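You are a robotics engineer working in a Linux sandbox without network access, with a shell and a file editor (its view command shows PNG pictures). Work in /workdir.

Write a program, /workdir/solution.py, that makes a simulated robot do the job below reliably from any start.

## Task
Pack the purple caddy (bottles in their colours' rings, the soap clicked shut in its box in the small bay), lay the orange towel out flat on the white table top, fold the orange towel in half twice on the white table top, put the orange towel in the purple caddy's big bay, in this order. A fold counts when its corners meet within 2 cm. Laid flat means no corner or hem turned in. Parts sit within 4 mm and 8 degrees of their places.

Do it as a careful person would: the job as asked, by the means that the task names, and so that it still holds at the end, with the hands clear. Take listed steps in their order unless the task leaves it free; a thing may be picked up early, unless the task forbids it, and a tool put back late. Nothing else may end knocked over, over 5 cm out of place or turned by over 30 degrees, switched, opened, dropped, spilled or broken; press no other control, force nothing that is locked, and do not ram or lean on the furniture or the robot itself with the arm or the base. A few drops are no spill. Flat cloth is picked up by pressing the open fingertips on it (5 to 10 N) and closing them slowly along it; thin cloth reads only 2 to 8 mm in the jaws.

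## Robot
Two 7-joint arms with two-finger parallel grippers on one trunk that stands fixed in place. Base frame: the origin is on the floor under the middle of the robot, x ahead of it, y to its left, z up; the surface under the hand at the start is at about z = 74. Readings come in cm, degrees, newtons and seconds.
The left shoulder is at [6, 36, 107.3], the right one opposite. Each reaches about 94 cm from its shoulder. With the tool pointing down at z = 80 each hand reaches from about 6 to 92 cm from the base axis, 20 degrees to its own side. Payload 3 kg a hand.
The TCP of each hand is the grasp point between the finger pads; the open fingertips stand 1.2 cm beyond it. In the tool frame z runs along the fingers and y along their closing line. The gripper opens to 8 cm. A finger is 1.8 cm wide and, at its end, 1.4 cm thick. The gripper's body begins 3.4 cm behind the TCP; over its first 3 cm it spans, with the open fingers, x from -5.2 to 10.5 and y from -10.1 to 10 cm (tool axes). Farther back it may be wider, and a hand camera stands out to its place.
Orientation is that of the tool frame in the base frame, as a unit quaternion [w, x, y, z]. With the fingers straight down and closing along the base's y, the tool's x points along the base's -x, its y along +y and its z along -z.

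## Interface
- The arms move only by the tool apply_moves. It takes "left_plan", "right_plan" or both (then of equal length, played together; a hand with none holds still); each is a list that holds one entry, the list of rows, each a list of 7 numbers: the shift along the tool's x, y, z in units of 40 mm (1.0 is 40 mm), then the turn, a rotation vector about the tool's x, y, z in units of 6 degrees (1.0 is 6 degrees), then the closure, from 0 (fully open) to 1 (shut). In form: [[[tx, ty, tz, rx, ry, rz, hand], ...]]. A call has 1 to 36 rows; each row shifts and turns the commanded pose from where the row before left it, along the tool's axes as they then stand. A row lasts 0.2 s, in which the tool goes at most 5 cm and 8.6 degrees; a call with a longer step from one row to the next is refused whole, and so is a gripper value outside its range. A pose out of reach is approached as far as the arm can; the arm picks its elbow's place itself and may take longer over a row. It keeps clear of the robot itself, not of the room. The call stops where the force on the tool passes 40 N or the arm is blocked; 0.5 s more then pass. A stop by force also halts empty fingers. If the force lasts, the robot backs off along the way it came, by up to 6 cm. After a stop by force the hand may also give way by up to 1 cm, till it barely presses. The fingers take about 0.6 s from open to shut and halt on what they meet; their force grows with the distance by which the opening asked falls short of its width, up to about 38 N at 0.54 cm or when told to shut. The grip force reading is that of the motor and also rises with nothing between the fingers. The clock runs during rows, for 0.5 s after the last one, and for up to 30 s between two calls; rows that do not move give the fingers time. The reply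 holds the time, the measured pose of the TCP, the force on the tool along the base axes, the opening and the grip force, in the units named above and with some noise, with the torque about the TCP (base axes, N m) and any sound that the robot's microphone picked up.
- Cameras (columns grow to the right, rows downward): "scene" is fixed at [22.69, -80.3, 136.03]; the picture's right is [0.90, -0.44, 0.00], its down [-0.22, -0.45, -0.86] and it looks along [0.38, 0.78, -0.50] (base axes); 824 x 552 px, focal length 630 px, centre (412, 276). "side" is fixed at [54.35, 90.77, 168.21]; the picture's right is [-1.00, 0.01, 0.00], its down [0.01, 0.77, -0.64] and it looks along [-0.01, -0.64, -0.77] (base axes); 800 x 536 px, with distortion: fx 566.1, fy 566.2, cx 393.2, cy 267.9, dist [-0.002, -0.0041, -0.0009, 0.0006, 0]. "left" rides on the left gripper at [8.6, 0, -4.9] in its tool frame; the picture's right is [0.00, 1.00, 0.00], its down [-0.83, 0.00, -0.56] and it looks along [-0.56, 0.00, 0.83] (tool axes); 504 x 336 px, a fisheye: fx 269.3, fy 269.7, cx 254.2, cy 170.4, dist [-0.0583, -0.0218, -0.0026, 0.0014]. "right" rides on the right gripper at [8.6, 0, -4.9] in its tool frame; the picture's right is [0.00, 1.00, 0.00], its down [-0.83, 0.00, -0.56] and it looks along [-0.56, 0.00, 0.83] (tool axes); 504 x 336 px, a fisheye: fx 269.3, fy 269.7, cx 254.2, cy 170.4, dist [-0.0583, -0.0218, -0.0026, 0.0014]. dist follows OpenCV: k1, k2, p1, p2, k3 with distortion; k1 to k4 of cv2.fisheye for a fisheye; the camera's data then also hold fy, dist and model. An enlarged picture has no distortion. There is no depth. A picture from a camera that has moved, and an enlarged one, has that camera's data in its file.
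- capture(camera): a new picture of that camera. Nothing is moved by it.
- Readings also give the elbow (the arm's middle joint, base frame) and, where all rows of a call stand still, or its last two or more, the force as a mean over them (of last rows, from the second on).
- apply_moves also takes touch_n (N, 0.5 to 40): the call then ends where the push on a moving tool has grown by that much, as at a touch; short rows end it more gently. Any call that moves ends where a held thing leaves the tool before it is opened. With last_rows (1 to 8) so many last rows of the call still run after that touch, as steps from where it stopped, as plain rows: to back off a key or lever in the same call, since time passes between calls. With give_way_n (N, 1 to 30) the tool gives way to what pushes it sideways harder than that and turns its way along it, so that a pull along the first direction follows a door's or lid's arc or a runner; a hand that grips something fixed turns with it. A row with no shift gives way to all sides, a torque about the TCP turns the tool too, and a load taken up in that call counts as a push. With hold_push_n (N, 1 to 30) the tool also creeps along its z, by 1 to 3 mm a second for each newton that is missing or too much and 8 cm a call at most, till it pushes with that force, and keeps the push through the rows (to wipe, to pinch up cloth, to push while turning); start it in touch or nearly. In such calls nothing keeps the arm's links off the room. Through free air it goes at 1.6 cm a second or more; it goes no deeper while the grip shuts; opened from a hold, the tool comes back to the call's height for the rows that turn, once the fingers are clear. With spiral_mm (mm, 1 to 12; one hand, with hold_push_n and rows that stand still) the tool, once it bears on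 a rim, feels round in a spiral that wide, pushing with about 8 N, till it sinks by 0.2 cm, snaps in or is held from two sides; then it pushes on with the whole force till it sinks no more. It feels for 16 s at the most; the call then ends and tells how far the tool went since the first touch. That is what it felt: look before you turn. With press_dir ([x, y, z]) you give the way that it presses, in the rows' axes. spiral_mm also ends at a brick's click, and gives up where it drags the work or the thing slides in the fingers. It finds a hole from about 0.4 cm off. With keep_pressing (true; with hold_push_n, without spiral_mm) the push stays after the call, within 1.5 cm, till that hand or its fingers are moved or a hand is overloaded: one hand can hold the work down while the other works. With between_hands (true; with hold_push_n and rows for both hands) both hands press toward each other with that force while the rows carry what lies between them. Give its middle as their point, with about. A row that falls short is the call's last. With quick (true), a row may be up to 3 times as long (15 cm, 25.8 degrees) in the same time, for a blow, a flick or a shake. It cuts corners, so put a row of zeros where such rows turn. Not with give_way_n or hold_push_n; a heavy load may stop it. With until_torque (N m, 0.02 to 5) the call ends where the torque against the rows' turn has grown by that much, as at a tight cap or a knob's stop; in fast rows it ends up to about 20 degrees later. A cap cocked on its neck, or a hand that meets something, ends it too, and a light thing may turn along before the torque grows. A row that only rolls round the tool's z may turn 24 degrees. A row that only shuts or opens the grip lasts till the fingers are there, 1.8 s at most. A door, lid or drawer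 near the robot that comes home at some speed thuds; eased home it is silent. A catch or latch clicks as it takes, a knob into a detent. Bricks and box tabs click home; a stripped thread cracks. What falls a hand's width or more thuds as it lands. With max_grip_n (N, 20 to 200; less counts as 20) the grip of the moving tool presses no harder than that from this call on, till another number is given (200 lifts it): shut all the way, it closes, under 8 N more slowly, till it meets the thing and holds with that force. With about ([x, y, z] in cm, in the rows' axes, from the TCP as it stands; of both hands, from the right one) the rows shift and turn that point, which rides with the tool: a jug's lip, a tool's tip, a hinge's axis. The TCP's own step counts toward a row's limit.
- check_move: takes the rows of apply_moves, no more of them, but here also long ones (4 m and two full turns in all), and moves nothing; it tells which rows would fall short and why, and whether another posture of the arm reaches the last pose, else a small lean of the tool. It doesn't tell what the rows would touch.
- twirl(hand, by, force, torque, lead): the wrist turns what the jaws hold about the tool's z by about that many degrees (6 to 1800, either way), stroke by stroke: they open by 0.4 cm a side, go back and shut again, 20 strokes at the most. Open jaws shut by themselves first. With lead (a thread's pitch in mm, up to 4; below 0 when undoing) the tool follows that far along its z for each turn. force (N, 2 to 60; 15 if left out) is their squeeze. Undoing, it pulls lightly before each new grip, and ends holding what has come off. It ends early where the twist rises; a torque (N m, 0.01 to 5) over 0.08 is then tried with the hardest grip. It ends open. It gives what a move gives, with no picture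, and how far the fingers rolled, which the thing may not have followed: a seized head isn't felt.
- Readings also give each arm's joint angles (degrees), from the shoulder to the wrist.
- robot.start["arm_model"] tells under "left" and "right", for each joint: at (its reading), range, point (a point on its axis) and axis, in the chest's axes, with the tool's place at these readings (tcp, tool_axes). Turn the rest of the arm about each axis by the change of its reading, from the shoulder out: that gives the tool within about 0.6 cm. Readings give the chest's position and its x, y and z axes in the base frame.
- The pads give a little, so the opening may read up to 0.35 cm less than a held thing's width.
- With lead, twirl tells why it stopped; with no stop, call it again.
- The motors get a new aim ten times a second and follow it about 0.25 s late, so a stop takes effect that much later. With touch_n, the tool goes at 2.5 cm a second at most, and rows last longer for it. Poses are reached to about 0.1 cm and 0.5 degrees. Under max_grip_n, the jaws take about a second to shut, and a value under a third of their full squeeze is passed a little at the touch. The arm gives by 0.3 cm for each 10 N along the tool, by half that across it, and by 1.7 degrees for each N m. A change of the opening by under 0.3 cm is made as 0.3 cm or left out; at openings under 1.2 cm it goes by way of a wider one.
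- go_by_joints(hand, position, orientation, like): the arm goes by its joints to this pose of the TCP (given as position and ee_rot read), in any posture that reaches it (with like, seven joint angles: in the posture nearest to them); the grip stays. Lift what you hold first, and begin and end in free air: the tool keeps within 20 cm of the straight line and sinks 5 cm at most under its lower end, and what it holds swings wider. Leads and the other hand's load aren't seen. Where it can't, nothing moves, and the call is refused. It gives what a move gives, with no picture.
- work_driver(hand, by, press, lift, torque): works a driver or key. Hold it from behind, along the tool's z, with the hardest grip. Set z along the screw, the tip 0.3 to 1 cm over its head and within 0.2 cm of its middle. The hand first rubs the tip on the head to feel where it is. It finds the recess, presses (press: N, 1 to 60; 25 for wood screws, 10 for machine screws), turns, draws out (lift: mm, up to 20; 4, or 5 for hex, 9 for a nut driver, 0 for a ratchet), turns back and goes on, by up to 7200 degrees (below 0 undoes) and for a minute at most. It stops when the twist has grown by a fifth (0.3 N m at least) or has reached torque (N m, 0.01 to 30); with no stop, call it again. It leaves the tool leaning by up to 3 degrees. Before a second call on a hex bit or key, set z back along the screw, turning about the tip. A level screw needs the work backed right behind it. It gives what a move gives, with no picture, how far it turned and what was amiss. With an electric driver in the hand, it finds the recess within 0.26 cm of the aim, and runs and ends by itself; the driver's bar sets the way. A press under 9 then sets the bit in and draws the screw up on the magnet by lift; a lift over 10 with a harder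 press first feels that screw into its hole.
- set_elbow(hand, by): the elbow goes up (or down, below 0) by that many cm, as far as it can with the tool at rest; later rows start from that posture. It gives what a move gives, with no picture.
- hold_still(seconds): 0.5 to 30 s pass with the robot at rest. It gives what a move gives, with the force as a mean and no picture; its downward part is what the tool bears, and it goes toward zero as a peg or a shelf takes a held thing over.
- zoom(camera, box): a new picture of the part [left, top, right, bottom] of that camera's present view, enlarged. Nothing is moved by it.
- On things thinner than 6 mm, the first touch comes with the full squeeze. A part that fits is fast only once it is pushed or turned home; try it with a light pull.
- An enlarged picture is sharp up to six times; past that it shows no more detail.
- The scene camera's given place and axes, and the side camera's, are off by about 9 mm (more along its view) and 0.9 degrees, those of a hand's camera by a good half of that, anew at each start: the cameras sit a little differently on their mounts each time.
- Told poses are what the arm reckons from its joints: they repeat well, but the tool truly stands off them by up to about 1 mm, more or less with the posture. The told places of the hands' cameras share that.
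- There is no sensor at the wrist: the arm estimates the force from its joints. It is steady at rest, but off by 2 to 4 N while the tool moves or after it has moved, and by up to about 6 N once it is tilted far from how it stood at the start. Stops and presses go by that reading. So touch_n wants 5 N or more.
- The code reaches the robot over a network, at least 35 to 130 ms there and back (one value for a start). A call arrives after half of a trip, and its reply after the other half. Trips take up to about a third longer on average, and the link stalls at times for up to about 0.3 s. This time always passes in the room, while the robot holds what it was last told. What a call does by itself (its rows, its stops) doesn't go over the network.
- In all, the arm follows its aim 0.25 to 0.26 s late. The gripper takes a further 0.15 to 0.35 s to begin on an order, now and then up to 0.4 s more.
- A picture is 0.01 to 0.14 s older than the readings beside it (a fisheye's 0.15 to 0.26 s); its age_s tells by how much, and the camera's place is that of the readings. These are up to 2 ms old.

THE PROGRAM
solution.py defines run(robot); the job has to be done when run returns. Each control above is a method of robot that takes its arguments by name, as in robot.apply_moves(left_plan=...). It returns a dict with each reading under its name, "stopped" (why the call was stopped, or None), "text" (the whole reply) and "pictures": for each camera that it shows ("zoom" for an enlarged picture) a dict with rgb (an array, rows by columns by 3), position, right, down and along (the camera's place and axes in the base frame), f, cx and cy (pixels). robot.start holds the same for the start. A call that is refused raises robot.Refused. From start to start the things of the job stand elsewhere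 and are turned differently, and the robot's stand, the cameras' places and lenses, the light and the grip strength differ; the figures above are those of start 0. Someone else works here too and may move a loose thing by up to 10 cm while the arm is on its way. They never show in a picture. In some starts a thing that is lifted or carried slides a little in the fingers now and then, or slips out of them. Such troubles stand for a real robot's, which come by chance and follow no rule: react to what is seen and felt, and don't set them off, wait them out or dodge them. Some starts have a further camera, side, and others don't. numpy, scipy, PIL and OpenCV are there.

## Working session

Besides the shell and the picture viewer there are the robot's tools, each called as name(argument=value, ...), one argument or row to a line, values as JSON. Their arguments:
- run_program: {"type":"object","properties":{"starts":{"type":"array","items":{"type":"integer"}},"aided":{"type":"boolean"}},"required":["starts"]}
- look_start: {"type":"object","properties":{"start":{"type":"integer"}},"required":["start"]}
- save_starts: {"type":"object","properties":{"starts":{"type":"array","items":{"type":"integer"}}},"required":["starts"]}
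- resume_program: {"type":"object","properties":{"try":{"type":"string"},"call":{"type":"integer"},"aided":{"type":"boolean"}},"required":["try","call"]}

Start 0 reads:
time_s: 0.0
left_position: [41.58, 46.13, 103.33]
left_ee_rot: [0.0, -0.001, 1.0, 0.0]
left_force: [0.0, 0.0, 0.0]
left_ft_torque: [0.0, 0.0, 0.0]
left_gripper_width: 8.0
left_gripper_force: 0.1
left_joint angles: [-17.7, -29.1, 1.9, 153.5, 1.1, 55.6, -16.7]
left_elbow: [-1.68, 33.29, 138.89]
right_position: [53.94, -0.32, 103.11]
right_ee_rot: [0.0, -0.001, 1.0, 0.0]
right_force: [0.0, 0.0, 0.0]
right_ft_torque: [0.0, 0.0, 0.0]
right_gripper_width: 8.0
right_gripper_force: 0.0
right_joint angles: [31.8, 10.6, 5.1, 110.9, -1.1, 58.5, 37.4]
right_elbow: [17.4, -28.0, 136.79]
chest position: [0.01, 0.01, 107.3]
chest axes: [[1.0, 0.0004, 0.0], [-0.0004, 1.0, 0.0], [0.0, 0.0, 1.0]]
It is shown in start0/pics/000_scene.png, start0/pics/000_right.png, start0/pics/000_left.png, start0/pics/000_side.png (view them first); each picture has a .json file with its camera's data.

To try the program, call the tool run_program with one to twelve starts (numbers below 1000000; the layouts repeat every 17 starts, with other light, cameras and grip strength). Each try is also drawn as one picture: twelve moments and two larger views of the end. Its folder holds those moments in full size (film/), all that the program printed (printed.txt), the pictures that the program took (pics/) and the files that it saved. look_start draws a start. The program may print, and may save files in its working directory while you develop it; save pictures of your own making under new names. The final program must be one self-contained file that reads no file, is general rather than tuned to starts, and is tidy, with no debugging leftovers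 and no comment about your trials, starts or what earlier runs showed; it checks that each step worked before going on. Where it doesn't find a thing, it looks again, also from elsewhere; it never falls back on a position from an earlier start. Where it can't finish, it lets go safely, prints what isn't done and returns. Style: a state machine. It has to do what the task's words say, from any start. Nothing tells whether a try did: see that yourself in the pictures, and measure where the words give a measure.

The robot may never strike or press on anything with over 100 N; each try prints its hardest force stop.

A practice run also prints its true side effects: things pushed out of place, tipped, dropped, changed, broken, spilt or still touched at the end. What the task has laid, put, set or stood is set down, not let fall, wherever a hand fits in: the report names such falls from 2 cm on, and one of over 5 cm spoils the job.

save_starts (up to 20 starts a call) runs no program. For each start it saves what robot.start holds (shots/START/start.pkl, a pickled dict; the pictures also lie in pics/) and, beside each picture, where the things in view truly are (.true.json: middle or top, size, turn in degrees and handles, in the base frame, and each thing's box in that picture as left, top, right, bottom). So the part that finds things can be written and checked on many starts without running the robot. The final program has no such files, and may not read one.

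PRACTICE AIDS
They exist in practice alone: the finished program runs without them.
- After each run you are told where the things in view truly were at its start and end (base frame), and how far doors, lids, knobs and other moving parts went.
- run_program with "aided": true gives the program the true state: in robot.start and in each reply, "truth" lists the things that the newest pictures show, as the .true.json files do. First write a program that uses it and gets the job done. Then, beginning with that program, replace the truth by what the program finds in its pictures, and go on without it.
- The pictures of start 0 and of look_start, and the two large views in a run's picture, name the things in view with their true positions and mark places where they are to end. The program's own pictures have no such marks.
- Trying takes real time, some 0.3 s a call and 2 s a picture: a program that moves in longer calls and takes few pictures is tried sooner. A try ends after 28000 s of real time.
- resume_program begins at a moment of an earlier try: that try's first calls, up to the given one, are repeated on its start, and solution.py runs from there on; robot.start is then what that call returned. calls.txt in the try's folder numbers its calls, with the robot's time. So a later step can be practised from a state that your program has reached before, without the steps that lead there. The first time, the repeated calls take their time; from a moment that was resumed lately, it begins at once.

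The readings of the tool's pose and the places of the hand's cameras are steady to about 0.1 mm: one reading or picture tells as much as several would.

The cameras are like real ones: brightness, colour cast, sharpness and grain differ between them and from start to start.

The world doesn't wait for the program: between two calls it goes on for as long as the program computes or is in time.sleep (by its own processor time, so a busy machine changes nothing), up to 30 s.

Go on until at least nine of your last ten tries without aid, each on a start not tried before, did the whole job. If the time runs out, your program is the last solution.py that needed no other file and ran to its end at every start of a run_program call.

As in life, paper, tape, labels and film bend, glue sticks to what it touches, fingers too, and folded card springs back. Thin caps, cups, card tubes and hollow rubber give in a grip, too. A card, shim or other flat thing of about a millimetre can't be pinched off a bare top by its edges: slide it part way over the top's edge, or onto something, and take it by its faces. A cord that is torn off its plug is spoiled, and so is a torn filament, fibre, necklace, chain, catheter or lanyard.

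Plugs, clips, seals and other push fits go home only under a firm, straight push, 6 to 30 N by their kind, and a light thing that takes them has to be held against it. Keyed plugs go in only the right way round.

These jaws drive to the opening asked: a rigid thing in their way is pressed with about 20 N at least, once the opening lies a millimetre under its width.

```bash
cd /workdir; ls -laR . | head -60; cat start0/pics/*.json; nproc; free -g; python3 -c "import sys, numpy, scipy, cv2; print(sys.version, numpy.__version__, scipy.__version__, cv2.__version__)"
```

```text
.:
total 16
drwxr-xr-x  4 agent agent 4096 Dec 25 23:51 .
drwxr-xr-x 22 root  root  4096 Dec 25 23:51 ..
drwxr-xr-x  2 agent agent 4096 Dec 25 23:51 pics
drwxr-xr-x  3 agent agent 4096 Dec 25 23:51 start0

./pics:
total 8
drwxr-xr-x 2 agent agent 4096 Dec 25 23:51 .
drwxr-xr-x 4 agent agent 4096 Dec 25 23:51 ..

./start0:
total 12
drwxr-xr-x 3 agent agent 4096 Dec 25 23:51 .
drwxr-xr-x 4 agent agent 4096 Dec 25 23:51 ..
drwxr-xr-x 2 agent agent 4096 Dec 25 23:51 pics

./start0/pics:
total 1720
drwxr-xr-x 2 agent agent   4096 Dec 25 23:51 .
drwxr-xr-x 3 agent agent   4096 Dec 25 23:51 ..
-rw-r--r-- 1 agent agent    272 Jan  1  1970 000_left.json
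-rw-r--r-- 1 agent agent 264210 Jan  1  1970 000_left.png
-rw-r--r-- 1 agent agent    272 Jan  1  1970 000_right.json
-rw-r--r-- 1 agent agent 261074 Jan  1  1970 000_right.png
-rw-r--r-- 1 agent agent    196 Jan  1  1970 000_scene.json
-rw-r--r-- 1 agent agent 570195 Jan  1  1970 000_scene.png
-rw-r--r-- 1 agent agent    272 Jan  1  1970 000_side.json
-rw-r--r-- 1 agent agent 632677 Jan  1  1970 000_side.png
{"position": [32.93, 46.16, 108.24], "right": [-0.0018, 1.0, -0.0001], "down": [0.8273, 0.0015, 0.5619], "along": [0.5619, 0.0009, -0.8273], "f": 269.3, "cx": 254.2, "cy": 170.4, "fy": 269.7, "dist": [-0.0583, -0.0218, -0.0026, 0.0014], "model": "fisheye", "age_s": 0.198}{"position": [45.36, -0.32, 108.04], "right": [-0.0018, 1.0, -0.0004], "down": [0.8268, 0.0016, 0.5625], "along": [0.5625, 0.0007, -0.8268], "f": 269.3, "cx": 254.2, "cy": 170.4, "fy": 269.7, "dist": [-0.0583, -0.0218, -0.0026, 0.0014], "model": "fisheye", "age_s": 0.242}{"position": [22.69, -80.3, 136.03], "right": [0.8979, -0.4402, 0.0], "down": [-0.2213, -0.4514, -0.8644], "along": [0.3806, 0.7762, -0.5027], "f": 629.7, "cx": 412.0, "cy": 276.0, "age_s": 0.031}{"position": [54.35, 90.77, 168.21], "right": [-1.0, 0.0085, 0.0], "down": [0.0066, 0.7723, -0.6353], "along": [-0.0054, -0.6352, -0.7723], "f": 566.1, "cx": 393.2, "cy": 267.9, "fy": 566.2, "dist": [-0.002, -0.0041, -0.0009, 0.0006, 0], "model": "radial", "age_s": 0.022}2
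               total        used        free      shared  buff/cache   available
Mem:               3           0           3           0           0           3
Swap:              0           0           0
3.13.15 (main, Aug  5 2026, 12:25:43) [GCC 15.3.0] 2.3.5 1.16.1 4.12.0
```

View /workdir/start0/pics/000_scene.png

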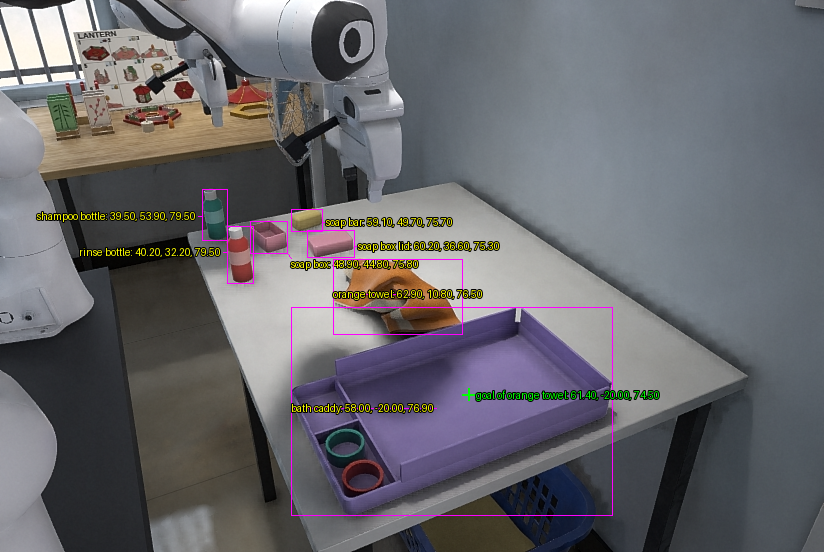

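View /workdir/start0/pics/000_side.png

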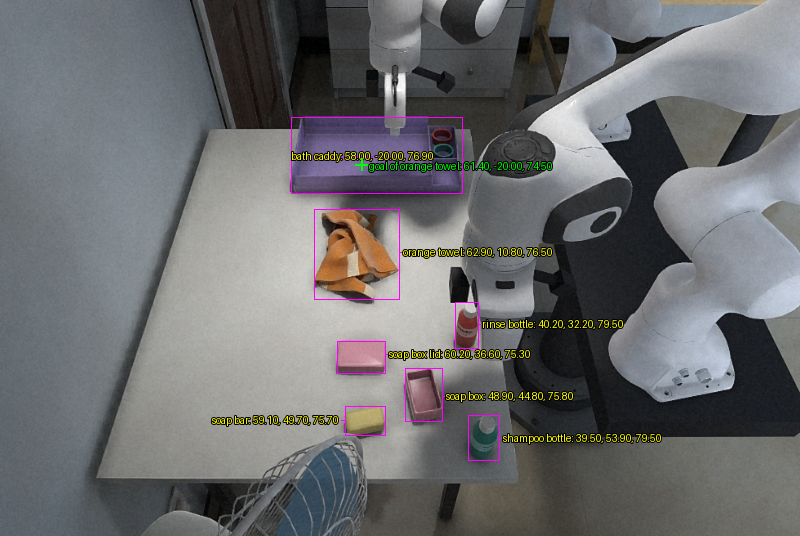

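View /workdir/start0/pics/000_right.png

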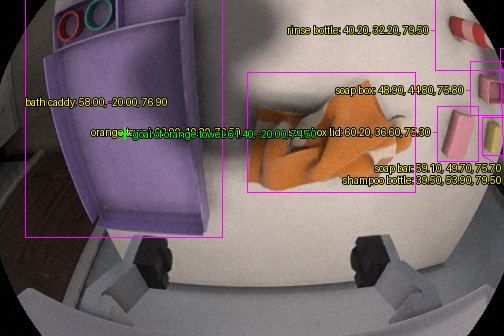

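View /workdir/start0/pics/000_left.png

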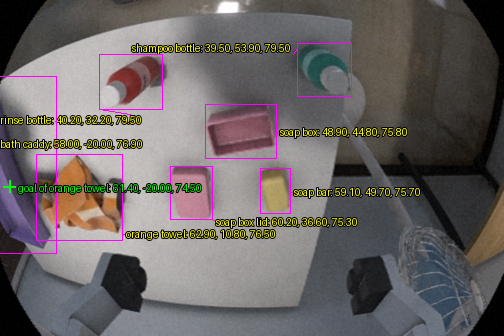

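save_starts(
  starts=[0,1,2,3,4,5,6,7,8,9,10,11,12,13,14,15,16],
)

```text
shots/0: start.pkl, pics/000_scene.true.json, pics/000_right.true.json, pics/000_left.true.json, pics/000_side.true.json
shots/1: start.pkl, pics/000_scene.true.json, pics/000_right.true.json, pics/000_left.true.json, pics/000_side.true.json
shots/2: start.pkl, pics/000_scene.true.json, pics/000_right.true.json, pics/000_left.true.json, pics/000_side.true.json
shots/3: start.pkl, pics/000_scene.true.json, pics/000_right.true.json, pics/000_left.true.json, pics/000_side.true.json
shots/4: start.pkl, pics/000_scene.true.json, pics/000_right.true.json, pics/000_left.true.json, pics/000_side.true.json
shots/5: start.pkl, pics/000_scene.true.json, pics/000_right.true.json, pics/000_left.true.json, pics/000_side.true.json
shots/6: start.pkl, pics/000_scene.true.json, pics/000_right.true.json, pics/000_left.true.json, pics/000_side.true.json
shots/7: start.pkl, pics/000_scene.true.json, pics/000_right.true.json, pics/000_left.true.json, pics/000_side.true.json
shots/8: start.pkl, pics/000_scene.true.json, pics/000_right.true.json, pics/000_left.true.json, pics/000_side.true.json
shots/9: start.pkl, pics/000_scene.true.json, pics/000_right.true.json, pics/000_left.true.json, pics/000_side.true.json
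shots/10: start.pkl, pics/000_scene.true.json, pics/000_right.true.json, pics/000_left.true.json, pics/000_side.true.json
shots/11: start.pkl, pics/000_scene.true.json, pics/000_right.true.json, pics/000_left.true.json, pics/000_side.true.json
shots/12: start.pkl, pics/000_scene.true.json, pics/000_right.true.json, pics/000_left.true.json, pics/000_side.true.json
shots/13: start.pkl, pics/000_scene.true.json, pics/000_right.true.json, pics/000_left.true.json, pics/000_side.true.json
shots/14: start.pkl, pics/000_scene.true.json, pics/000_right.true.json, pics/000_left.true.json, pics/000_side.true.json
shots/15: start.pkl, pics/000_scene.true.json, pics/000_right.true.json, pics/000_left.true.json, pics/000_side.true.json
shots/16: start.pkl, pics/000_scene.true.json, pics/000_right.true.json, pics/000_left.true.json, pics/000_side.true.json
```

```bash
cd /workdir; ls shots/0 shots/0/pics; for f in shots/0/pics/000_scene.true.json; do python3 -m json.tool $f | tr -d '\n ' ; echo; done; python3 -c "
import pickle
s=pickle.load(open('shots/0/start.pkl','rb'))
for k,v in s.items():
    if k=='pictures':
        for c,p in v.items(): print(c,{a:(b.shape if a=='rgb' else b) for a,b in p.items()})
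    else: print(k,repr(v))
"
```

```text
shots/0:
pics
start.pkl

shots/0/pics:
000_left.json
000_left.png
000_left.true.json
000_right.json
000_right.png
000_right.true.json
000_scene.json
000_scene.png
000_scene.true.json
000_side.json
000_side.png
000_side.true.json
{"time_s":0.0,"things":[{"name":"soapbox","centre":[48.9,44.8,75.8],"size":[8.2,5.0,3.6],"yaw":101.0,"tilt":0,"foot_top_z":[74.0,77.6],"box":[250,221,287,253]},{"name":"soapbar","centre":[59.1,49.7,75.7],"size":[6.6,3.6,3.4],"yaw":12.0,"tilt":0,"foot_top_z":[74.0,77.4],"box":[291,209,322,231]},{"name":"shampoobottle","centre":[39.5,53.9,79.5],"size":[4.0,4.0,11.0],"yaw":-143.0,"tilt":0,"foot_top_z":[74.0,85.0],"box":[202,189,227,240]},{"name":"rinsebottle","centre":[40.2,32.2,79.5],"size":[4.0,4.0,11.0],"yaw":154.0,"tilt":0,"foot_top_z":[74.0,85.0],"box":[227,226,253,283]},{"name":"soapboxlid","centre":[60.2,36.6,75.3],"size":[8.9,5.7,2.6],"yaw":179.0,"tilt":0,"foot_top_z":[74.0,76.6],"box":[307,230,354,257]},{"name":"orangetowel","centre":[62.9,10.8,76.5],"corners":[[58.4,23.5,75.6],[58.0,0.0,75.3],[70.8,-1.9,74.3],[70.5,19.2,75.9]],"top_z":82.3,"own_corners":[[58.4,23.5,75.6],[63.6,11.7,74.3],[70.8,-1.9,74.3],[59.1,18.1,79.2]],"lies_open":0.24,"box":[333,259,462,334]},{"name":"whitetabletop","top":[68.5,12.5,74.0],"size":[92.0,69.0],"yaw":-90.0},{"name":"purplecaddy'sbigbay","top":[61.4,-20.0,74.5],"size":[22.2,32.4],"yaw":-90.0},{"name":"bathcaddy","centre":[58.0,-20.0,76.9],"size":[23.0,40.0,5.8],"yaw":-90.0,"tilt":0,"foot_top_z":[74.0,79.8],"box":[291,307,612,515]}]}
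stopped None
text 'time_s: 0.0\nleft_position: [41.58, 46.13, 103.33]\nleft_ee_rot: [0.0, -0.001, 1.0, 0.0]\nleft_force: [0.0, 0.0, 0.0]\nleft_ft_torque: [0.0, 0.0, 0.0]\nleft_gripper_width: 8.0\nleft_gripper_force: 0.1\nleft_joint angles: [-17.7, -29.1, 1.9, 153.5, 1.1, 55.6, -16.7]\nleft_elbow: [-1.68, 33.29, 138.89]\nright_position: [53.94, -0.32, 103.11]\nright_ee_rot: [0.0, -0.001, 1.0, 0.0]\nright_force: [0.0, 0.0, 0.0]\nright_ft_torque: [0.0, 0.0, 0.0]\nright_gripper_width: 8.0\nright_gripper_force: 0.0\nright_joint angles: [31.8, 10.6, 5.1, 110.9, -1.1, 58.5, 37.4]\nright_elbow: [17.4, -28.0, 136.79]\nchest position: [0.01, 0.01, 107.3]\nchest axes: [[1.0, 0.0004, 0.0], [-0.0004, 1.0, 0.0], [0.0, 0.0, 1.0]]'
time_s 0.0
left_position [41.58, 46.13, 103.33]
left_ee_rot [0.0, -0.001, 1.0, 0.0]
left_force [0.0, 0.0, 0.0]
left_ft_torque [0.0, 0.0, 0.0]
left_gripper_width 8.0
left_gripper_force 0.1
left_joint angles [-17.7, -29.1, 1.9, 153.5, 1.1, 55.6, -16.7]
left_elbow [-1.68, 33.29, 138.89]
right_position [53.94, -0.32, 103.11]
right_ee_rot [0.0, -0.001, 1.0, 0.0]
right_force [0.0, 0.0, 0.0]
right_ft_torque [0.0, 0.0, 0.0]
right_gripper_width 8.0
right_gripper_force 0.0
right_joint angles [31.8, 10.6, 5.1, 110.9, -1.1, 58.5, 37.4]
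right_elbow [17.4, -28.0, 136.79]
chest position [0.01, 0.01, 107.3]
chest axes [[1.0, 0.0004, 0.0], [-0.0004, 1.0, 0.0], [0.0, 0.0, 1.0]]
scene {'position': array([ 22.69, -80.3 , 136.03]), 'right': array([ 0.8979, -0.4402,  0.    ]), 'down': array([-0.2213, -0.4514, -0.8644]), 'along': array([ 0.3806,  0.7762, -0.5027]), 'f': 629.7, 'cx': 412.0, 'cy': 276.0, 'age_s': 0.031, 'rgb': (552, 824, 3)}
right {'position': array([ 45.36,  -0.32, 108.04]), 'right': array([-1.8e-03,  1.0e+00, -4.0e-04]), 'down': array([0.8268, 0.0016, 0.5625]), 'along': array([ 5.625e-01,  7.000e-04, -8.268e-01]), 'f': 269.3, 'cx': 254.2, 'cy': 170.4, 'fy': 269.7, 'dist': array([-0.0583, -0.0218, -0.0026,  0.0014]), 'model': 'fisheye', 'age_s': 0.242, 'rgb': (336, 504, 3)}
left {'position': array([ 32.93,  46.16, 108.24]), 'right': array([-1.8e-03,  1.0e+00, -1.0e-04]), 'down': array([0.8273, 0.0015, 0.5619]), 'along': array([ 0.5619,  0.0009, -0.8273]), 'f': 269.3, 'cx': 254.2, 'cy': 170.4, 'fy': 269.7, 'dist': array([-0.0583, -0.0218, -0.0026,  0.0014]), 'model': 'fisheye', 'age_s': 0.198, 'rgb': (336, 504, 3)}
side {'position': array([ 54.35,  90.77, 168.21]), 'right': array([-1.    ,  0.0085,  0.    ]), 'down': array([ 0.0066,  0.7723, -0.6353]), 'along': array([-0.0054, -0.6352, -0.7723]), 'f': 566.1, 'cx': 393.2, 'cy': 267.9, 'fy': 566.2, 'dist': array([-0.002 , -0.0041, -0.0009,  0.0006,  0.    ]), 'model': 'radial', 'age_s': 0.022, 'rgb': (536, 800, 3)}
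arm_model {'left': {'at': [-17.73, -29.09, 1.86, 153.46, 1.1, 55.63, -16.67], 'range': [[-164.0, 164.0], [-99.0, 99.0], [-164.0, 164.0], [6.0, 174.0], [-164.0, 164.0], [-33.0, 179.0], [-209.0, 119.0]], 'point': [[6.0, 36.0, 0.0], [6.0, 36.0, 0.0], [-8.64, 31.32, 27.61], [-1.69, 33.26, 31.62], [33.17, 43.57, 16.75], [33.17, 43.57, 16.75], [41.6, 46.11, 6.05]], 'axis': [[0.0, 0.0, -1.0], [-0.3046, 0.9525, 0.0], [0.4631, 0.1481, -0.8738], [-0.2775, 0.9606, 0.0157], [-0.7905, -0.2376, 0.5645], [-0.2879, 0.9577, -0.0001], [-0.0001, 0.0001, 1.0]], 'slides': [False, False, False, False, False, False, False], 'tcp': [41.6, 46.11, -3.95], 'tool_axes': [[-1.0, -0.0012, -0.0001], [-0.0012, 1.0, -0.0001], [0.0001, -0.0001, -1.0]]}, 'right': {'at': [31.8, 10.62, 5.14, 110.92, -1.14, 58.49, 37.39], 'range': [[-164.0, 164.0], [-99.0, 99.0], [-164.0, 164.0], [6.0, 174.0], [-164.0, 164.0], [-33.0, 179.0], [-209.0, 119.0]], 'point': [[6.0, -36.0, 0.0], [6.0, -36.0, 0.0], [10.95, -32.93, 31.06], [17.43, -28.05, 29.54], [46.95, -5.66, 16.52], [46.95, -5.66, 16.52], [53.94, -0.31, 5.82]], 'axis': [[0.0, 0.0, 1.0], [-0.5269, 0.8499, 0.0], [0.1567, 0.0971, 0.9829], [-0.5996, 0.8001, 0.0165], [0.6772, 0.5182, -0.5224], [-0.608, 0.7939, -0.0005], [0.0006, -0.0002, -1.0]], 'slides': [False, False, False, False, False, False, False], 'tcp': [53.95, -0.31, -4.18], 'tool_axes': [[-1.0, -0.0009, -0.0006], [-0.0009, 1.0, -0.0002], [0.0006, -0.0002, -1.0]]}}
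```

```bash
cd /workdir; cat > summ.py <<'E'
import pickle,json,glob,sys,numpy as np
for i in map(int,sys.argv[1:]):
    s=pickle.load(open(f'shots/{i}/start.pkl','rb'))
    print('==',i,s['left_position'],s['right_position'],s['chest position'],s['chest axes'][0],list(s['pictures']), s['pictures']['scene']['position'], s['pictures']['scene']['f'],s['pictures']['scene']['rgb'].shape,s['pictures']['left']['f'],s['pictures']['left'].get('model'),s['pictures']['left']['rgb'].shape)
    T={}
    for f in glob.glob(f'shots/{i}/pics/*.true.json'):
        for t in json.load(open(f))['things']: T[t['name']]=t
    for n,t in sorted(T.items()):
        t=dict(t); t.pop('box',None); t.pop('name'); t.pop('corners',None)
        print('  ',n,*[f'{k}={v}' for k,v in t.items()])
E
python3 summ.py $(seq 0 16)
python3 - <<'E'
from PIL import Image
for cam in ['scene','side']:
  for part,r in enumerate([range(1,9),range(9,17)]):
    W=Image.new('RGB',(4*500,2*340))
    for k,i in enumerate(r):
        W.paste(Image.open(f'/workdir/shots/{i}/pics/000_{cam}.png').resize((500,340)),((k%4)*500,(k//4)*340))
    W.save(f'/tmp/{cam}{part}.png')
E
```

```text
== 0 [41.58, 46.13, 103.33] [53.94, -0.32, 103.11] [0.01, 0.01, 107.3] [1.0, 0.0004, 0.0] ['scene', 'right', 'left', 'side'] [ 22.69 -80.3  136.03] 629.7 (552, 824, 3) 269.3 fisheye (336, 504, 3)
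   bath caddy centre=[58.0, -20.0, 76.9] size=[23.0, 40.0, 5.8] yaw=-90.0 tilt=0 foot_top_z=[74.0, 79.8]
   orange towel centre=[62.9, 10.8, 76.5] top_z=82.3 own_corners=[[58.4, 23.5, 75.6], [63.6, 11.7, 74.3], [70.8, -1.9, 74.3], [59.1, 18.1, 79.2]] lies_open=0.24
   purple caddy's big bay top=[61.4, -20.0, 74.5] size=[22.2, 32.4] yaw=-90.0
   rinse bottle centre=[40.2, 32.2, 79.5] size=[4.0, 4.0, 11.0] yaw=154.0 tilt=0 foot_top_z=[74.0, 85.0]
   shampoo bottle centre=[39.5, 53.9, 79.5] size=[4.0, 4.0, 11.0] yaw=-143.0 tilt=0 foot_top_z=[74.0, 85.0]
   soap bar centre=[59.1, 49.7, 75.7] size=[6.6, 3.6, 3.4] yaw=12.0 tilt=0 foot_top_z=[74.0, 77.4]
   soap box centre=[48.9, 44.8, 75.8] size=[8.2, 5.0, 3.6] yaw=101.0 tilt=0 foot_top_z=[74.0, 77.6]
   soap box lid centre=[60.2, 36.6, 75.3] size=[8.9, 5.7, 2.6] yaw=179.0 tilt=0 foot_top_z=[74.0, 76.6]
   white table top top=[68.5, 12.5, 74.0] size=[92.0, 69.0] yaw=-90.0
== 1 [56.57, 20.02, 101.63] [65.59, -23.22, 102.34] [-0.0, -0.0, 107.28] [1.0, 0.0004, 0.0] ['scene', 'right', 'left', 'side'] [  75.81 -105.61  129.82] 671.2 (552, 824, 3) 269.3 fisheye (336, 504, 3)
   bath caddy centre=[58.0, -40.0, 76.9] size=[23.0, 40.0, 5.8] yaw=-90.0 tilt=0 foot_top_z=[74.0, 79.8]
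   floor fan vanes centre=[68.8, 61.9, 99.0] moves=turns axis=[0.87, -0.5, 0.0] pivot=[71.1, 60.5, 99.0] now=0.0 shut_open=[0.0, 180.0]
   orange towel centre=[59.1, -8.5, 76.2] top_z=80.7 own_corners=[[54.5, 3.9, 74.4], [60.7, -8.2, 74.3], [68.2, -21.4, 74.4], [54.5, -0.7, 77.3]] lies_open=0.26
   purple caddy's big bay top=[61.4, -40.0, 74.5] size=[22.2, 32.4] yaw=-90.0
   rinse bottle centre=[53.7, 26.7, 79.5] size=[4.0, 4.0, 11.0] yaw=-72.0 tilt=0 foot_top_z=[74.0, 85.0]
   shampoo bottle centre=[42.2, 25.0, 79.5] size=[4.0, 4.0, 11.0] yaw=119.0 tilt=0 foot_top_z=[74.0, 85.0]
   soap bar centre=[78.8, 27.1, 75.7] size=[6.6, 3.6, 3.4] yaw=25.0 tilt=0 foot_top_z=[74.0, 77.4]
   soap box centre=[63.3, 25.2, 75.8] size=[8.2, 5.0, 3.6] yaw=122.0 tilt=0 foot_top_z=[74.0, 77.6]
   soap box lid centre=[44.3, 13.5, 75.3] size=[8.9, 5.7, 2.6] yaw=47.0 tilt=0 foot_top_z=[74.0, 76.6]
   white table top top=[68.5, -7.5, 74.0] size=[92.0, 69.0] yaw=-90.0
== 2 [52.77, 27.69, 107.11] [64.38, -16.16, 98.48] [0.0, 0.02, 107.29] [1.0, 0.0, 0.0] ['scene', 'right', 'left', 'side'] [  35.42 -103.62  134.87] 644.2 (552, 824, 3) 269.3 fisheye (336, 504, 3)
   bath caddy centre=[53.0, -35.0, 76.9] size=[23.0, 40.0, 5.8] yaw=-90.0 tilt=0 foot_top_z=[74.0, 79.8]
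   floor fan vanes centre=[63.8, 66.8, 99.0] moves=turns axis=[0.87, -0.5, 0.0] pivot=[66.1, 65.5, 99.0] now=0.0 shut_open=[0.0, 180.0]
   orange towel centre=[56.9, 0.7, 76.5] top_z=81.6 own_corners=[[52.0, 12.7, 74.8], [57.7, 1.5, 74.3], [64.4, -11.9, 74.3], [52.9, 8.1, 78.4]] lies_open=0.23
   purple caddy's big bay top=[56.4, -35.0, 74.5] size=[22.2, 32.4] yaw=-90.0
   rinse bottle centre=[31.4, 27.0, 79.5] size=[4.0, 4.0, 11.0] yaw=14.0 tilt=0 foot_top_z=[74.0, 85.0]
   shampoo bottle centre=[43.6, 25.5, 79.5] size=[4.0, 4.0, 11.0] yaw=110.0 tilt=0 foot_top_z=[74.0, 85.0]
   soap bar centre=[73.1, 25.6, 75.7] size=[6.6, 3.6, 3.4] yaw=-133.0 tilt=0 foot_top_z=[74.0, 77.4]
   soap box centre=[51.4, 34.9, 75.8] size=[8.2, 5.0, 3.6] yaw=-12.0 tilt=0 foot_top_z=[74.0, 77.6]
   soap box lid centre=[62.9, 23.7, 75.3] size=[8.9, 5.7, 2.6] yaw=-96.0 tilt=0 foot_top_z=[74.0, 76.6]
   white table top top=[63.5, -2.5, 74.0] size=[92.0, 69.0] yaw=-90.0
== 3 [56.82, 15.63, 99.79] [55.51, -35.89, 102.29] [-0.01, -0.01, 107.3] [1.0, 0.0004, 0.0] ['scene', 'right', 'left', 'side'] [  13.13 -132.6   144.23] 758.3 (552, 824, 3) 269.3 fisheye (336, 504, 3)
   bath caddy centre=[73.0, -45.0, 76.9] size=[23.0, 40.0, 5.8] yaw=-90.0 tilt=0 foot_top_z=[74.0, 79.8]
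   orange towel centre=[78.3, -13.0, 76.5] top_z=81.2 own_corners=[[72.3, -1.7, 76.2], [79.3, -12.3, 74.3], [87.0, -24.9, 74.3], [73.7, -5.2, 78.3]] lies_open=0.23
   purple caddy's big bay top=[76.4, -45.0, 74.5] size=[22.2, 32.4] yaw=-90.0
   rinse bottle centre=[56.0, 16.6, 79.5] size=[4.0, 4.0, 11.0] yaw=175.0 tilt=0 foot_top_z=[74.0, 85.0]
   shampoo bottle centre=[54.7, 26.7, 79.5] size=[4.0, 4.0, 11.0] yaw=-95.0 tilt=0 foot_top_z=[74.0, 85.0]
   soap bar centre=[58.6, 8.7, 75.7] size=[6.6, 3.6, 3.4] yaw=-72.0 tilt=0 foot_top_z=[74.0, 77.4]
   soap box centre=[73.4, 23.1, 75.8] size=[8.2, 5.0, 3.6] yaw=-35.0 tilt=0 foot_top_z=[74.0, 77.6]
   soap box lid centre=[85.7, 10.8, 75.3] size=[8.9, 5.7, 2.6] yaw=31.0 tilt=0 foot_top_z=[74.0, 76.6]
== 4 [59.41, 19.92, 107.73] [55.91, -30.72, 99.78] [0.0, 0.01, 107.3] [1.0, 0.0004, 0.0] ['scene', 'right', 'left', 'side'] [  4.45 -98.6  119.99] 668.6 (552, 824, 3) 269.3 fisheye (336, 504, 3)
   bath caddy centre=[58.0, -40.0, 76.9] size=[23.0, 40.0, 5.8] yaw=-90.0 tilt=0 foot_top_z=[74.0, 79.8]
   floor fan vanes centre=[68.8, 61.9, 99.0] moves=turns axis=[0.87, -0.5, 0.0] pivot=[71.1, 60.5, 99.0] now=0.0 shut_open=[0.0, 180.0]
   orange towel centre=[60.4, -3.1, 76.7] top_z=81.9 own_corners=[[58.3, 9.2, 74.8], [62.1, -1.6, 74.3], [66.6, -15.4, 74.4], [55.4, -2.2, 74.3]] lies_open=0.22
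   purple caddy's big bay top=[61.4, -40.0, 74.5] size=[22.2, 32.4] yaw=-90.0
   rinse bottle centre=[40.2, 13.9, 79.5] size=[4.0, 4.0, 11.0] yaw=-143.0 tilt=0 foot_top_z=[74.0, 85.0]
   shampoo bottle centre=[42.7, 28.8, 79.5] size=[4.0, 4.0, 11.0] yaw=-7.0 tilt=0 foot_top_z=[74.0, 85.0]
   soap bar centre=[49.6, 18.1, 75.7] size=[6.6, 3.6, 3.4] yaw=48.0 tilt=0 foot_top_z=[74.0, 77.4]
   soap box centre=[52.9, 30.5, 75.8] size=[8.2, 5.0, 3.6] yaw=-3.0 tilt=0 foot_top_z=[74.0, 77.6]
   soap box lid centre=[69.7, 23.2, 75.3] size=[8.9, 5.7, 2.6] yaw=7.0 tilt=0 foot_top_z=[74.0, 76.6]
   white table top top=[68.5, -7.5, 74.0] size=[92.0, 69.0] yaw=-90.0
== 5 [64.59, 26.56, 108.41] [51.98, -19.5, 102.16] [0.02, 0.0, 107.29] [1.0, 0.0, 0.0] ['scene', 'right', 'left', 'side'] [  5.95  79.6  135.02] 668.9 (552, 824, 3) 269.3 fisheye (336, 504, 3)
   bath caddy centre=[58.0, -40.0, 76.9] size=[23.0, 40.0, 5.8] yaw=-90.0 tilt=0 foot_top_z=[74.0, 79.8]
   floor fan vanes centre=[68.8, 61.8, 99.0] moves=turns axis=[0.87, -0.5, 0.0] pivot=[71.1, 60.5, 99.0] now=0.0 shut_open=[0.0, 180.0]
   orange towel centre=[60.8, -7.5, 76.6] top_z=81.3 own_corners=[[51.1, 0.3, 75.5], [61.6, -6.1, 74.3], [72.2, -17.5, 74.3], [54.9, -2.5, 78.8]] lies_open=0.21
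   purple caddy's big bay top=[61.4, -40.0, 74.5] size=[22.2, 32.4] yaw=-90.0
   rinse bottle centre=[38.8, 29.7, 79.5] size=[4.0, 4.0, 11.0] yaw=-16.0 tilt=0 foot_top_z=[74.0, 85.0]
   shampoo bottle centre=[41.7, 6.3, 79.5] size=[4.0, 4.0, 11.0] yaw=-10.0 tilt=0 foot_top_z=[74.0, 85.0]
   soap bar centre=[61.0, 14.1, 75.7] size=[6.6, 3.6, 3.4] yaw=-91.0 tilt=0 foot_top_z=[74.0, 77.4]
   soap box centre=[69.3, 21.7, 75.8] size=[8.2, 5.0, 3.6] yaw=90.0 tilt=0 foot_top_z=[74.0, 77.6]
   soap box lid centre=[51.7, 22.7, 75.3] size=[8.9, 5.7, 2.6] yaw=36.0 tilt=0 foot_top_z=[74.0, 76.6]
   white table top top=[68.5, -7.5, 74.0] size=[92.0, 69.0] yaw=-90.0
== 6 [46.0, 28.11, 105.56] [59.83, -20.33, 109.3] [0.01, -0.0, 107.29] [1.0, 0.0004, 0.0] ['scene', 'right', 'left', 'side'] [101.46 -97.58 122.01] 631.4 (552, 824, 3) 269.3 fisheye (336, 504, 3)
   bath caddy centre=[68.0, -30.0, 76.9] size=[23.0, 40.0, 5.8] yaw=-90.0 tilt=0 foot_top_z=[74.0, 79.8]
   orange towel centre=[62.5, 0.9, 76.4] top_z=81.6 own_corners=[[56.3, 12.2, 75.8], [63.2, 1.4, 74.3], [71.8, -10.8, 74.4], [57.4, 8.7, 78.6]] lies_open=0.24
   purple caddy's big bay top=[71.4, -30.0, 74.5] size=[22.2, 32.4] yaw=-90.0
   rinse bottle centre=[52.7, 39.6, 79.5] size=[4.0, 4.0, 11.0] yaw=-130.0 tilt=0 foot_top_z=[74.0, 85.0]
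   shampoo bottle centre=[75.3, 25.9, 79.5] size=[4.0, 4.0, 11.0] yaw=147.0 tilt=0 foot_top_z=[74.0, 85.0]
   soap bar centre=[82.2, 33.5, 75.7] size=[6.6, 3.6, 3.4] yaw=-1.0 tilt=0 foot_top_z=[74.0, 77.4]
   soap box centre=[67.6, 23.7, 75.8] size=[8.2, 5.0, 3.6] yaw=-76.0 tilt=0 foot_top_z=[74.0, 77.6]
   soap box lid centre=[58.0, 23.7, 75.3] size=[8.9, 5.7, 2.6] yaw=-180.0 tilt=0 foot_top_z=[74.0, 76.6]
   white table top top=[78.5, 2.5, 74.0] size=[92.0, 69.0] yaw=-90.0
== 7 [50.43, 34.41, 104.63] [57.8, -13.58, 100.67] [0.01, 0.02, 107.31] [1.0, 0.0004, 0.0] ['scene', 'right', 'left', 'side'] [ 54.88 -99.32 108.47] 673.8 (552, 824, 3) 269.3 fisheye (336, 504, 3)
   bath caddy centre=[63.0, -25.0, 76.9] size=[23.0, 40.0, 5.8] yaw=-90.0 tilt=0 foot_top_z=[74.0, 79.8]
   orange towel centre=[64.8, 7.5, 76.5] top_z=80.3 own_corners=[[63.0, 19.5, 75.7], [66.1, 8.2, 74.4], [68.5, -7.4, 74.4], [56.9, 11.0, 74.9]] lies_open=0.23
   purple caddy's big bay top=[66.4, -25.0, 74.5] size=[22.2, 32.4] yaw=-90.0
   rinse bottle centre=[48.1, 41.6, 79.5] size=[4.0, 4.0, 11.0] yaw=-152.0 tilt=0 foot_top_z=[74.0, 85.0]
   shampoo bottle centre=[78.8, 31.9, 79.5] size=[4.0, 4.0, 11.0] yaw=22.0 tilt=0 foot_top_z=[74.0, 85.0]
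   soap bar centre=[45.6, 30.6, 75.7] size=[6.6, 3.6, 3.4] yaw=112.0 tilt=0 foot_top_z=[74.0, 77.4]
   soap box centre=[57.4, 41.7, 75.8] size=[8.2, 5.0, 3.6] yaw=176.0 tilt=0 foot_top_z=[74.0, 77.6]
   soap box lid centre=[66.5, 29.2, 75.3] size=[8.9, 5.7, 2.6] yaw=-180.0 tilt=0 foot_top_z=[74.0, 76.6]
   white table top top=[73.5, 7.5, 74.0] size=[92.0, 69.0] yaw=-90.0
== 8 [54.16, 32.8, 105.39] [56.19, -14.06, 101.77] [0.01, -0.0, 107.28] [1.0, 0.0004, 0.0] ['scene', 'right', 'left', 'side'] [ 35.24 -98.41 134.55] 639.6 (552, 824, 3) 269.3 fisheye (336, 504, 3)
   bath caddy centre=[63.0, -35.0, 76.9] size=[23.0, 40.0, 5.8] yaw=-90.0 tilt=0 foot_top_z=[74.0, 79.8]
   floor fan vanes centre=[73.8, 66.9, 99.0] moves=turns axis=[0.87, -0.5, 0.0] pivot=[76.1, 65.5, 99.0] now=0.0 shut_open=[0.0, 180.0]
   orange towel centre=[57.5, -3.5, 76.6] top_z=81.3 own_corners=[[57.6, 10.0, 74.8], [58.8, -2.9, 74.3], [61.7, -17.4, 74.5], [50.7, -0.8, 74.3]] lies_open=0.23
   purple caddy's big bay top=[66.4, -35.0, 74.5] size=[22.2, 32.4] yaw=-90.0
   rinse bottle centre=[74.3, 21.0, 79.5] size=[4.0, 4.0, 11.0] yaw=-52.0 tilt=0 foot_top_z=[74.0, 85.0]
   shampoo bottle centre=[41.7, 23.7, 79.5] size=[4.0, 4.0, 11.0] yaw=-35.0 tilt=0 foot_top_z=[74.0, 85.0]
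   soap bar centre=[65.4, 31.4, 75.7] size=[6.6, 3.6, 3.4] yaw=62.0 tilt=0 foot_top_z=[74.0, 77.4]
   soap box centre=[47.4, 31.8, 75.8] size=[8.2, 5.0, 3.6] yaw=-178.0 tilt=0 foot_top_z=[74.0, 77.6]
   soap box lid centre=[59.6, 20.2, 75.3] size=[8.9, 5.7, 2.6] yaw=133.0 tilt=0 foot_top_z=[74.0, 76.6]
   white table top top=[73.5, -2.5, 74.0] size=[92.0, 69.0] yaw=-90.0
== 9 [54.29, 39.19, 106.58] [51.4, -11.8, 109.37] [0.01, 0.0, 107.3] [1.0, 0.0004, 0.0] ['scene', 'right', 'left', 'side'] [ 33.74 -89.75 131.75] 646.4 (552, 824, 3) 269.3 fisheye (336, 504, 3)
   bath caddy centre=[58.0, -25.0, 76.9] size=[23.0, 40.0, 5.8] yaw=-90.0 tilt=0 foot_top_z=[74.0, 79.8]
   floor fan vanes centre=[68.8, 76.9, 99.0] moves=turns axis=[0.87, -0.5, 0.0] pivot=[71.1, 75.5, 99.0] now=0.0 shut_open=[0.0, 180.0]
   orange towel centre=[63.8, 10.4, 76.4] top_z=81.1 own_corners=[[56.8, 21.2, 75.2], [64.8, 10.9, 74.3], [73.7, -1.3, 74.3], [59.1, 17.3, 78.7]] lies_open=0.24
   purple caddy's big bay top=[61.4, -25.0, 74.5] size=[22.2, 32.4] yaw=-90.0
   rinse bottle centre=[42.8, 39.5, 79.5] size=[4.0, 4.0, 11.0] yaw=130.0 tilt=0 foot_top_z=[74.0, 85.0]
   shampoo bottle centre=[62.9, 40.0, 79.5] size=[4.0, 4.0, 11.0] yaw=-51.0 tilt=0 foot_top_z=[74.0, 85.0]
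   soap bar centre=[71.9, 38.0, 75.7] size=[6.6, 3.6, 3.4] yaw=-63.0 tilt=0 foot_top_z=[74.0, 77.4]
   soap box centre=[54.0, 41.8, 75.8] size=[8.2, 5.0, 3.6] yaw=8.0 tilt=0 foot_top_z=[74.0, 77.6]
   soap box lid centre=[52.5, 32.4, 75.3] size=[8.9, 5.7, 2.6] yaw=-173.0 tilt=0 foot_top_z=[74.0, 76.6]
== 10 [63.95, 16.5, 102.33] [47.26, -29.5, 99.43] [0.0, -0.0, 107.3] [1.0, 0.0004, 0.0] ['scene', 'right', 'left', 'side'] [  15.58 -145.96  142.39] 758.3 (552, 824, 3) 269.3 fisheye (336, 504, 3)
   bath caddy centre=[48.0, -50.0, 76.9] size=[23.0, 40.0, 5.8] yaw=-90.0 tilt=0 foot_top_z=[74.0, 79.8]
   floor fan vanes centre=[58.8, 51.9, 99.0] moves=turns axis=[0.87, -0.5, 0.0] pivot=[61.1, 50.5, 99.0] now=0.0 shut_open=[0.0, 180.0]
   orange towel centre=[50.8, -20.5, 76.6] top_z=81.1 own_corners=[[43.9, -11.3, 74.8], [51.8, -19.5, 74.3], [60.9, -31.7, 74.3], [45.8, -13.0, 78.8]] lies_open=0.22
   purple caddy's big bay top=[51.4, -50.0, 74.5] size=[22.2, 32.4] yaw=-90.0
   rinse bottle centre=[61.0, 9.2, 79.5] size=[4.0, 4.0, 11.0] yaw=-73.0 tilt=0 foot_top_z=[74.0, 85.0]
   shampoo bottle centre=[27.6, 19.6, 79.5] size=[4.0, 4.0, 11.0] yaw=165.0 tilt=0 foot_top_z=[74.0, 85.0]
   soap bar centre=[48.9, 10.4, 75.7] size=[6.6, 3.6, 3.4] yaw=-120.0 tilt=0 foot_top_z=[74.0, 77.4]
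   soap box centre=[36.3, 16.4, 75.8] size=[8.2, 5.0, 3.6] yaw=89.0 tilt=0 foot_top_z=[74.0, 77.6]
   soap box lid centre=[33.1, 4.7, 75.3] size=[8.9, 5.7, 2.6] yaw=-167.0 tilt=0 foot_top_z=[74.0, 76.6]
   white table top top=[58.5, -17.5, 74.0] size=[92.0, 69.0] yaw=-90.0
== 11 [51.21, 27.8, 106.56] [60.31, -28.41, 98.96] [-0.0, 0.01, 107.3] [1.0, 0.0, 0.0] ['scene', 'right', 'left', 'side'] [  42.98 -109.76  107.96] 659.4 (552, 824, 3) 269.3 fisheye (336, 504, 3)
   bath caddy centre=[53.0, -35.0, 76.9] size=[23.0, 40.0, 5.8] yaw=-90.0 tilt=0 foot_top_z=[74.0, 79.8]
   floor fan vanes centre=[63.8, 66.8, 99.0] moves=turns axis=[0.87, -0.5, 0.0] pivot=[66.1, 65.5, 99.0] now=0.0 shut_open=[0.0, 180.0]
   orange towel centre=[46.2, 0.0, 76.4] top_z=81.5 own_corners=[[42.3, 12.4, 74.3], [47.2, 0.3, 74.3], [52.8, -13.3, 74.3], [42.7, 7.7, 77.7]] lies_open=0.24
   purple caddy's big bay top=[56.4, -35.0, 74.5] size=[22.2, 32.4] yaw=-90.0
   rinse bottle centre=[39.9, 19.0, 79.5] size=[4.0, 4.0, 11.0] yaw=-89.0 tilt=0 foot_top_z=[74.0, 85.0]
   shampoo bottle centre=[45.6, 28.5, 79.5] size=[4.0, 4.0, 11.0] yaw=-105.0 tilt=0 foot_top_z=[74.0, 85.0]
   soap bar centre=[49.8, 21.3, 75.7] size=[6.6, 3.6, 3.4] yaw=-28.0 tilt=0 foot_top_z=[74.0, 77.4]
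   soap box centre=[37.4, 25.1, 75.8] size=[8.2, 5.0, 3.6] yaw=1.0 tilt=0 foot_top_z=[74.0, 77.6]
   soap box lid centre=[66.1, 21.1, 75.3] size=[8.9, 5.7, 2.6] yaw=-50.0 tilt=0 foot_top_z=[74.0, 76.6]
   white table top top=[63.5, -2.5, 74.0] size=[92.0, 69.0] yaw=-90.0
== 12 [58.07, 30.32, 105.2] [53.54, -22.37, 108.54] [0.01, 0.01, 107.3] [1.0, 0.0, 0.0] ['scene', 'right', 'left', 'side'] [   4.25 -131.03  114.78] 758.3 (552, 824, 3) 269.3 fisheye (336, 504, 3)
   bath caddy centre=[63.0, -35.0, 76.9] size=[23.0, 40.0, 5.8] yaw=-90.0 tilt=0 foot_top_z=[74.0, 79.8]
   floor fan vanes centre=[73.8, 66.8, 99.0] moves=turns axis=[0.87, -0.5, 0.0] pivot=[76.1, 65.5, 99.0] now=0.0 shut_open=[0.0, 180.0]
   orange towel centre=[59.9, -3.5, 76.6] top_z=81.6 own_corners=[[59.6, 9.9, 75.1], [61.3, -3.1, 74.3], [64.9, -17.7, 74.3], [52.3, -1.7, 76.3]] lies_open=0.23
   purple caddy's big bay top=[66.4, -35.0, 74.5] size=[22.2, 32.4] yaw=-90.0
   rinse bottle centre=[47.4, 21.9, 79.5] size=[4.0, 4.0, 11.0] yaw=-108.0 tilt=0 foot_top_z=[74.0, 85.0]
   shampoo bottle centre=[45.6, 34.2, 79.5] size=[4.0, 4.0, 11.0] yaw=-95.0 tilt=0 foot_top_z=[74.0, 85.0]
   soap bar centre=[74.1, 29.1, 75.7] size=[6.6, 3.6, 3.4] yaw=-34.0 tilt=0 foot_top_z=[74.0, 77.4]
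   soap box centre=[55.0, 32.8, 75.8] size=[8.2, 5.0, 3.6] yaw=-12.0 tilt=0 foot_top_z=[74.0, 77.6]
   soap box lid centre=[59.0, 24.0, 75.3] size=[8.9, 5.7, 2.6] yaw=-169.0 tilt=0 foot_top_z=[74.0, 76.6]
   white table top top=[73.5, -2.5, 74.0] size=[92.0, 69.0] yaw=-90.0
== 13 [54.71, 23.51, 105.45] [57.9, -18.75, 109.34] [0.0, -0.0, 107.32] [1.0, 0.0004, 0.0] ['scene', 'right', 'left', 'side'] [  48.   -112.94  113.32] 673.9 (552, 824, 3) 269.3 fisheye (336, 504, 3)
   bath caddy centre=[58.0, -40.0, 76.9] size=[23.0, 40.0, 5.8] yaw=-90.0 tilt=0 foot_top_z=[74.0, 79.8]
   floor fan vanes centre=[68.8, 61.9, 99.0] moves=turns axis=[0.87, -0.5, 0.0] pivot=[71.1, 60.5, 99.0] now=0.0 shut_open=[0.0, 180.0]
   orange towel centre=[58.6, -9.2, 76.5] top_z=80.6 own_corners=[[49.3, -1.8, 74.8], [59.6, -7.9, 74.3], [71.0, -18.1, 74.3], [52.6, -3.4, 80.4]] lies_open=0.22
   purple caddy's big bay top=[61.4, -40.0, 74.5] size=[22.2, 32.4] yaw=-90.0
   rinse bottle centre=[44.7, 22.3, 79.5] size=[4.0, 4.0, 11.0] yaw=45.0 tilt=0 foot_top_z=[74.0, 85.0]
   shampoo bottle centre=[40.0, 30.7, 79.5] size=[4.0, 4.0, 11.0] yaw=-102.0 tilt=0 foot_top_z=[74.0, 85.0]
   soap bar centre=[72.9, 17.4, 75.7] size=[6.6, 3.6, 3.4] yaw=-144.0 tilt=0 foot_top_z=[74.0, 77.4]
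   soap box centre=[60.3, 29.3, 75.8] size=[8.2, 5.0, 3.6] yaw=27.0 tilt=0 foot_top_z=[74.0, 77.6]
   soap box lid centre=[54.5, 16.1, 75.3] size=[8.9, 5.7, 2.6] yaw=132.0 tilt=0 foot_top_z=[74.0, 76.6]
   white table top top=[68.5, -7.5, 74.0] size=[92.0, 69.0] yaw=-90.0
== 14 [56.63, 34.31, 104.59] [54.98, -13.23, 99.72] [0.0, -0.01, 107.32] [1.0, 0.0004, 0.0] ['scene', 'right', 'left', 'side'] [ 22.04  97.25 131.82] 664.6 (552, 824, 3) 269.3 fisheye (336, 504, 3)
   bath caddy centre=[53.0, -30.0, 76.9] size=[23.0, 40.0, 5.8] yaw=-90.0 tilt=0 foot_top_z=[74.0, 79.8]
   floor fan vanes centre=[63.8, 71.9, 99.0] moves=turns axis=[0.87, -0.5, 0.0] pivot=[66.1, 70.5, 99.0] now=0.0 shut_open=[0.0, 180.0]
   orange towel centre=[60.9, 5.6, 76.5] top_z=81.7 own_corners=[[53.9, 16.6, 75.0], [61.7, 6.2, 74.4], [70.8, -6.1, 74.3], [56.6, 12.6, 78.8]] lies_open=0.23
   purple caddy's big bay top=[56.4, -30.0, 74.5] size=[22.2, 32.4] yaw=-90.0
   rinse bottle centre=[39.4, 26.3, 79.5] size=[4.0, 4.0, 11.0] yaw=-3.0 tilt=0 foot_top_z=[74.0, 85.0]
   shampoo bottle centre=[34.3, 39.0, 79.5] size=[4.0, 4.0, 11.0] yaw=176.0 tilt=0 foot_top_z=[74.0, 85.0]
   soap bar centre=[66.6, 24.2, 75.7] size=[6.6, 3.6, 3.4] yaw=148.0 tilt=0 foot_top_z=[74.0, 77.4]
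   soap box centre=[44.3, 39.3, 75.8] size=[8.2, 5.0, 3.6] yaw=15.0 tilt=0 foot_top_z=[74.0, 77.6]
   soap box lid centre=[55.6, 29.5, 75.3] size=[8.9, 5.7, 2.6] yaw=165.0 tilt=0 foot_top_z=[74.0, 76.6]
   white table top top=[63.5, 2.5, 74.0] size=[92.0, 69.0] yaw=-90.0
== 15 [62.52, 30.95, 106.77] [52.62, -18.34, 108.21] [-0.0, -0.01, 107.29] [1.0, 0.0, 0.0] ['scene', 'right', 'left', 'side'] [  25.49 -141.14  143.53] 758.3 (552, 824, 3) 269.3 fisheye (336, 504, 3)
   bath caddy centre=[48.0, -40.0, 76.9] size=[23.0, 40.0, 5.8] yaw=-90.0 tilt=0 foot_top_z=[74.0, 79.8]
   floor fan vanes centre=[58.8, 61.8, 99.0] moves=turns axis=[0.87, -0.5, 0.0] pivot=[61.1, 60.5, 99.0] now=0.0 shut_open=[0.0, 180.0]
   orange towel centre=[46.7, -7.3, 76.3] top_z=80.7 own_corners=[[46.5, 5.0, 75.7], [47.6, -6.4, 74.3], [49.7, -22.5, 75.0], [46.2, 2.1, 77.8]] lies_open=0.25
   purple caddy's big bay top=[51.4, -40.0, 74.5] size=[22.2, 32.4] yaw=-90.0
   rinse bottle centre=[29.6, 18.4, 79.5] size=[4.0, 4.0, 11.0] yaw=-133.0 tilt=0 foot_top_z=[74.0, 85.0]
   shampoo bottle centre=[27.6, 28.4, 79.5] size=[4.0, 4.0, 11.0] yaw=68.0 tilt=0 foot_top_z=[74.0, 85.0]
   soap bar centre=[67.0, 23.4, 75.7] size=[6.6, 3.6, 3.4] yaw=162.0 tilt=0 foot_top_z=[74.0, 77.4]
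   soap box centre=[51.3, 28.7, 75.8] size=[8.2, 5.0, 3.6] yaw=-12.0 tilt=0 foot_top_z=[74.0, 77.6]
   soap box lid centre=[57.6, 16.2, 75.3] size=[8.9, 5.7, 2.6] yaw=-97.0 tilt=0 foot_top_z=[74.0, 76.6]
   white table top top=[58.5, -7.5, 74.0] size=[92.0, 69.0] yaw=-90.0
== 16 [58.66, 23.97, 107.9] [60.25, -24.1, 105.2] [-0.0, 0.01, 107.3] [1.0, 0.0004, 0.0] ['scene', 'right', 'left', 'side'] [  38.49 -104.39  108.73] 682.3 (552, 824, 3) 269.3 fisheye (336, 504, 3)
   bath caddy centre=[53.0, -35.0, 76.9] size=[23.0, 40.0, 5.8] yaw=-90.0 tilt=0 foot_top_z=[74.0, 79.8]
   floor fan vanes centre=[63.8, 66.9, 99.0] moves=turns axis=[0.87, -0.5, 0.0] pivot=[66.1, 65.5, 99.0] now=0.0 shut_open=[0.0, 180.0]
   orange towel centre=[47.7, -5.3, 76.5] top_z=80.7 own_corners=[[39.4, 3.6, 75.8], [48.6, -4.2, 74.3], [58.6, -15.8, 74.3], [42.7, 1.5, 79.5]] lies_open=0.22
   purple caddy's big bay top=[56.4, -35.0, 74.5] size=[22.2, 32.4] yaw=-90.0
   rinse bottle centre=[70.8, 32.1, 79.5] size=[4.0, 4.0, 11.0] yaw=55.0 tilt=0 foot_top_z=[74.0, 85.0]
   shampoo bottle centre=[33.8, 31.6, 79.5] size=[4.0, 4.0, 11.0] yaw=27.0 tilt=0 foot_top_z=[74.0, 85.0]
   soap bar centre=[67.2, 22.0, 75.7] size=[6.6, 3.6, 3.4] yaw=78.0 tilt=0 foot_top_z=[74.0, 77.4]
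   soap box centre=[52.9, 22.0, 75.8] size=[8.2, 5.0, 3.6] yaw=5.0 tilt=0 foot_top_z=[74.0, 77.6]
   soap box lid centre=[41.2, 21.2, 75.3] size=[8.9, 5.7, 2.6] yaw=-60.0 tilt=0 foot_top_z=[74.0, 76.6]
   white table top top=[63.5, -2.5, 74.0] size=[92.0, 69.0] yaw=-90.0
```

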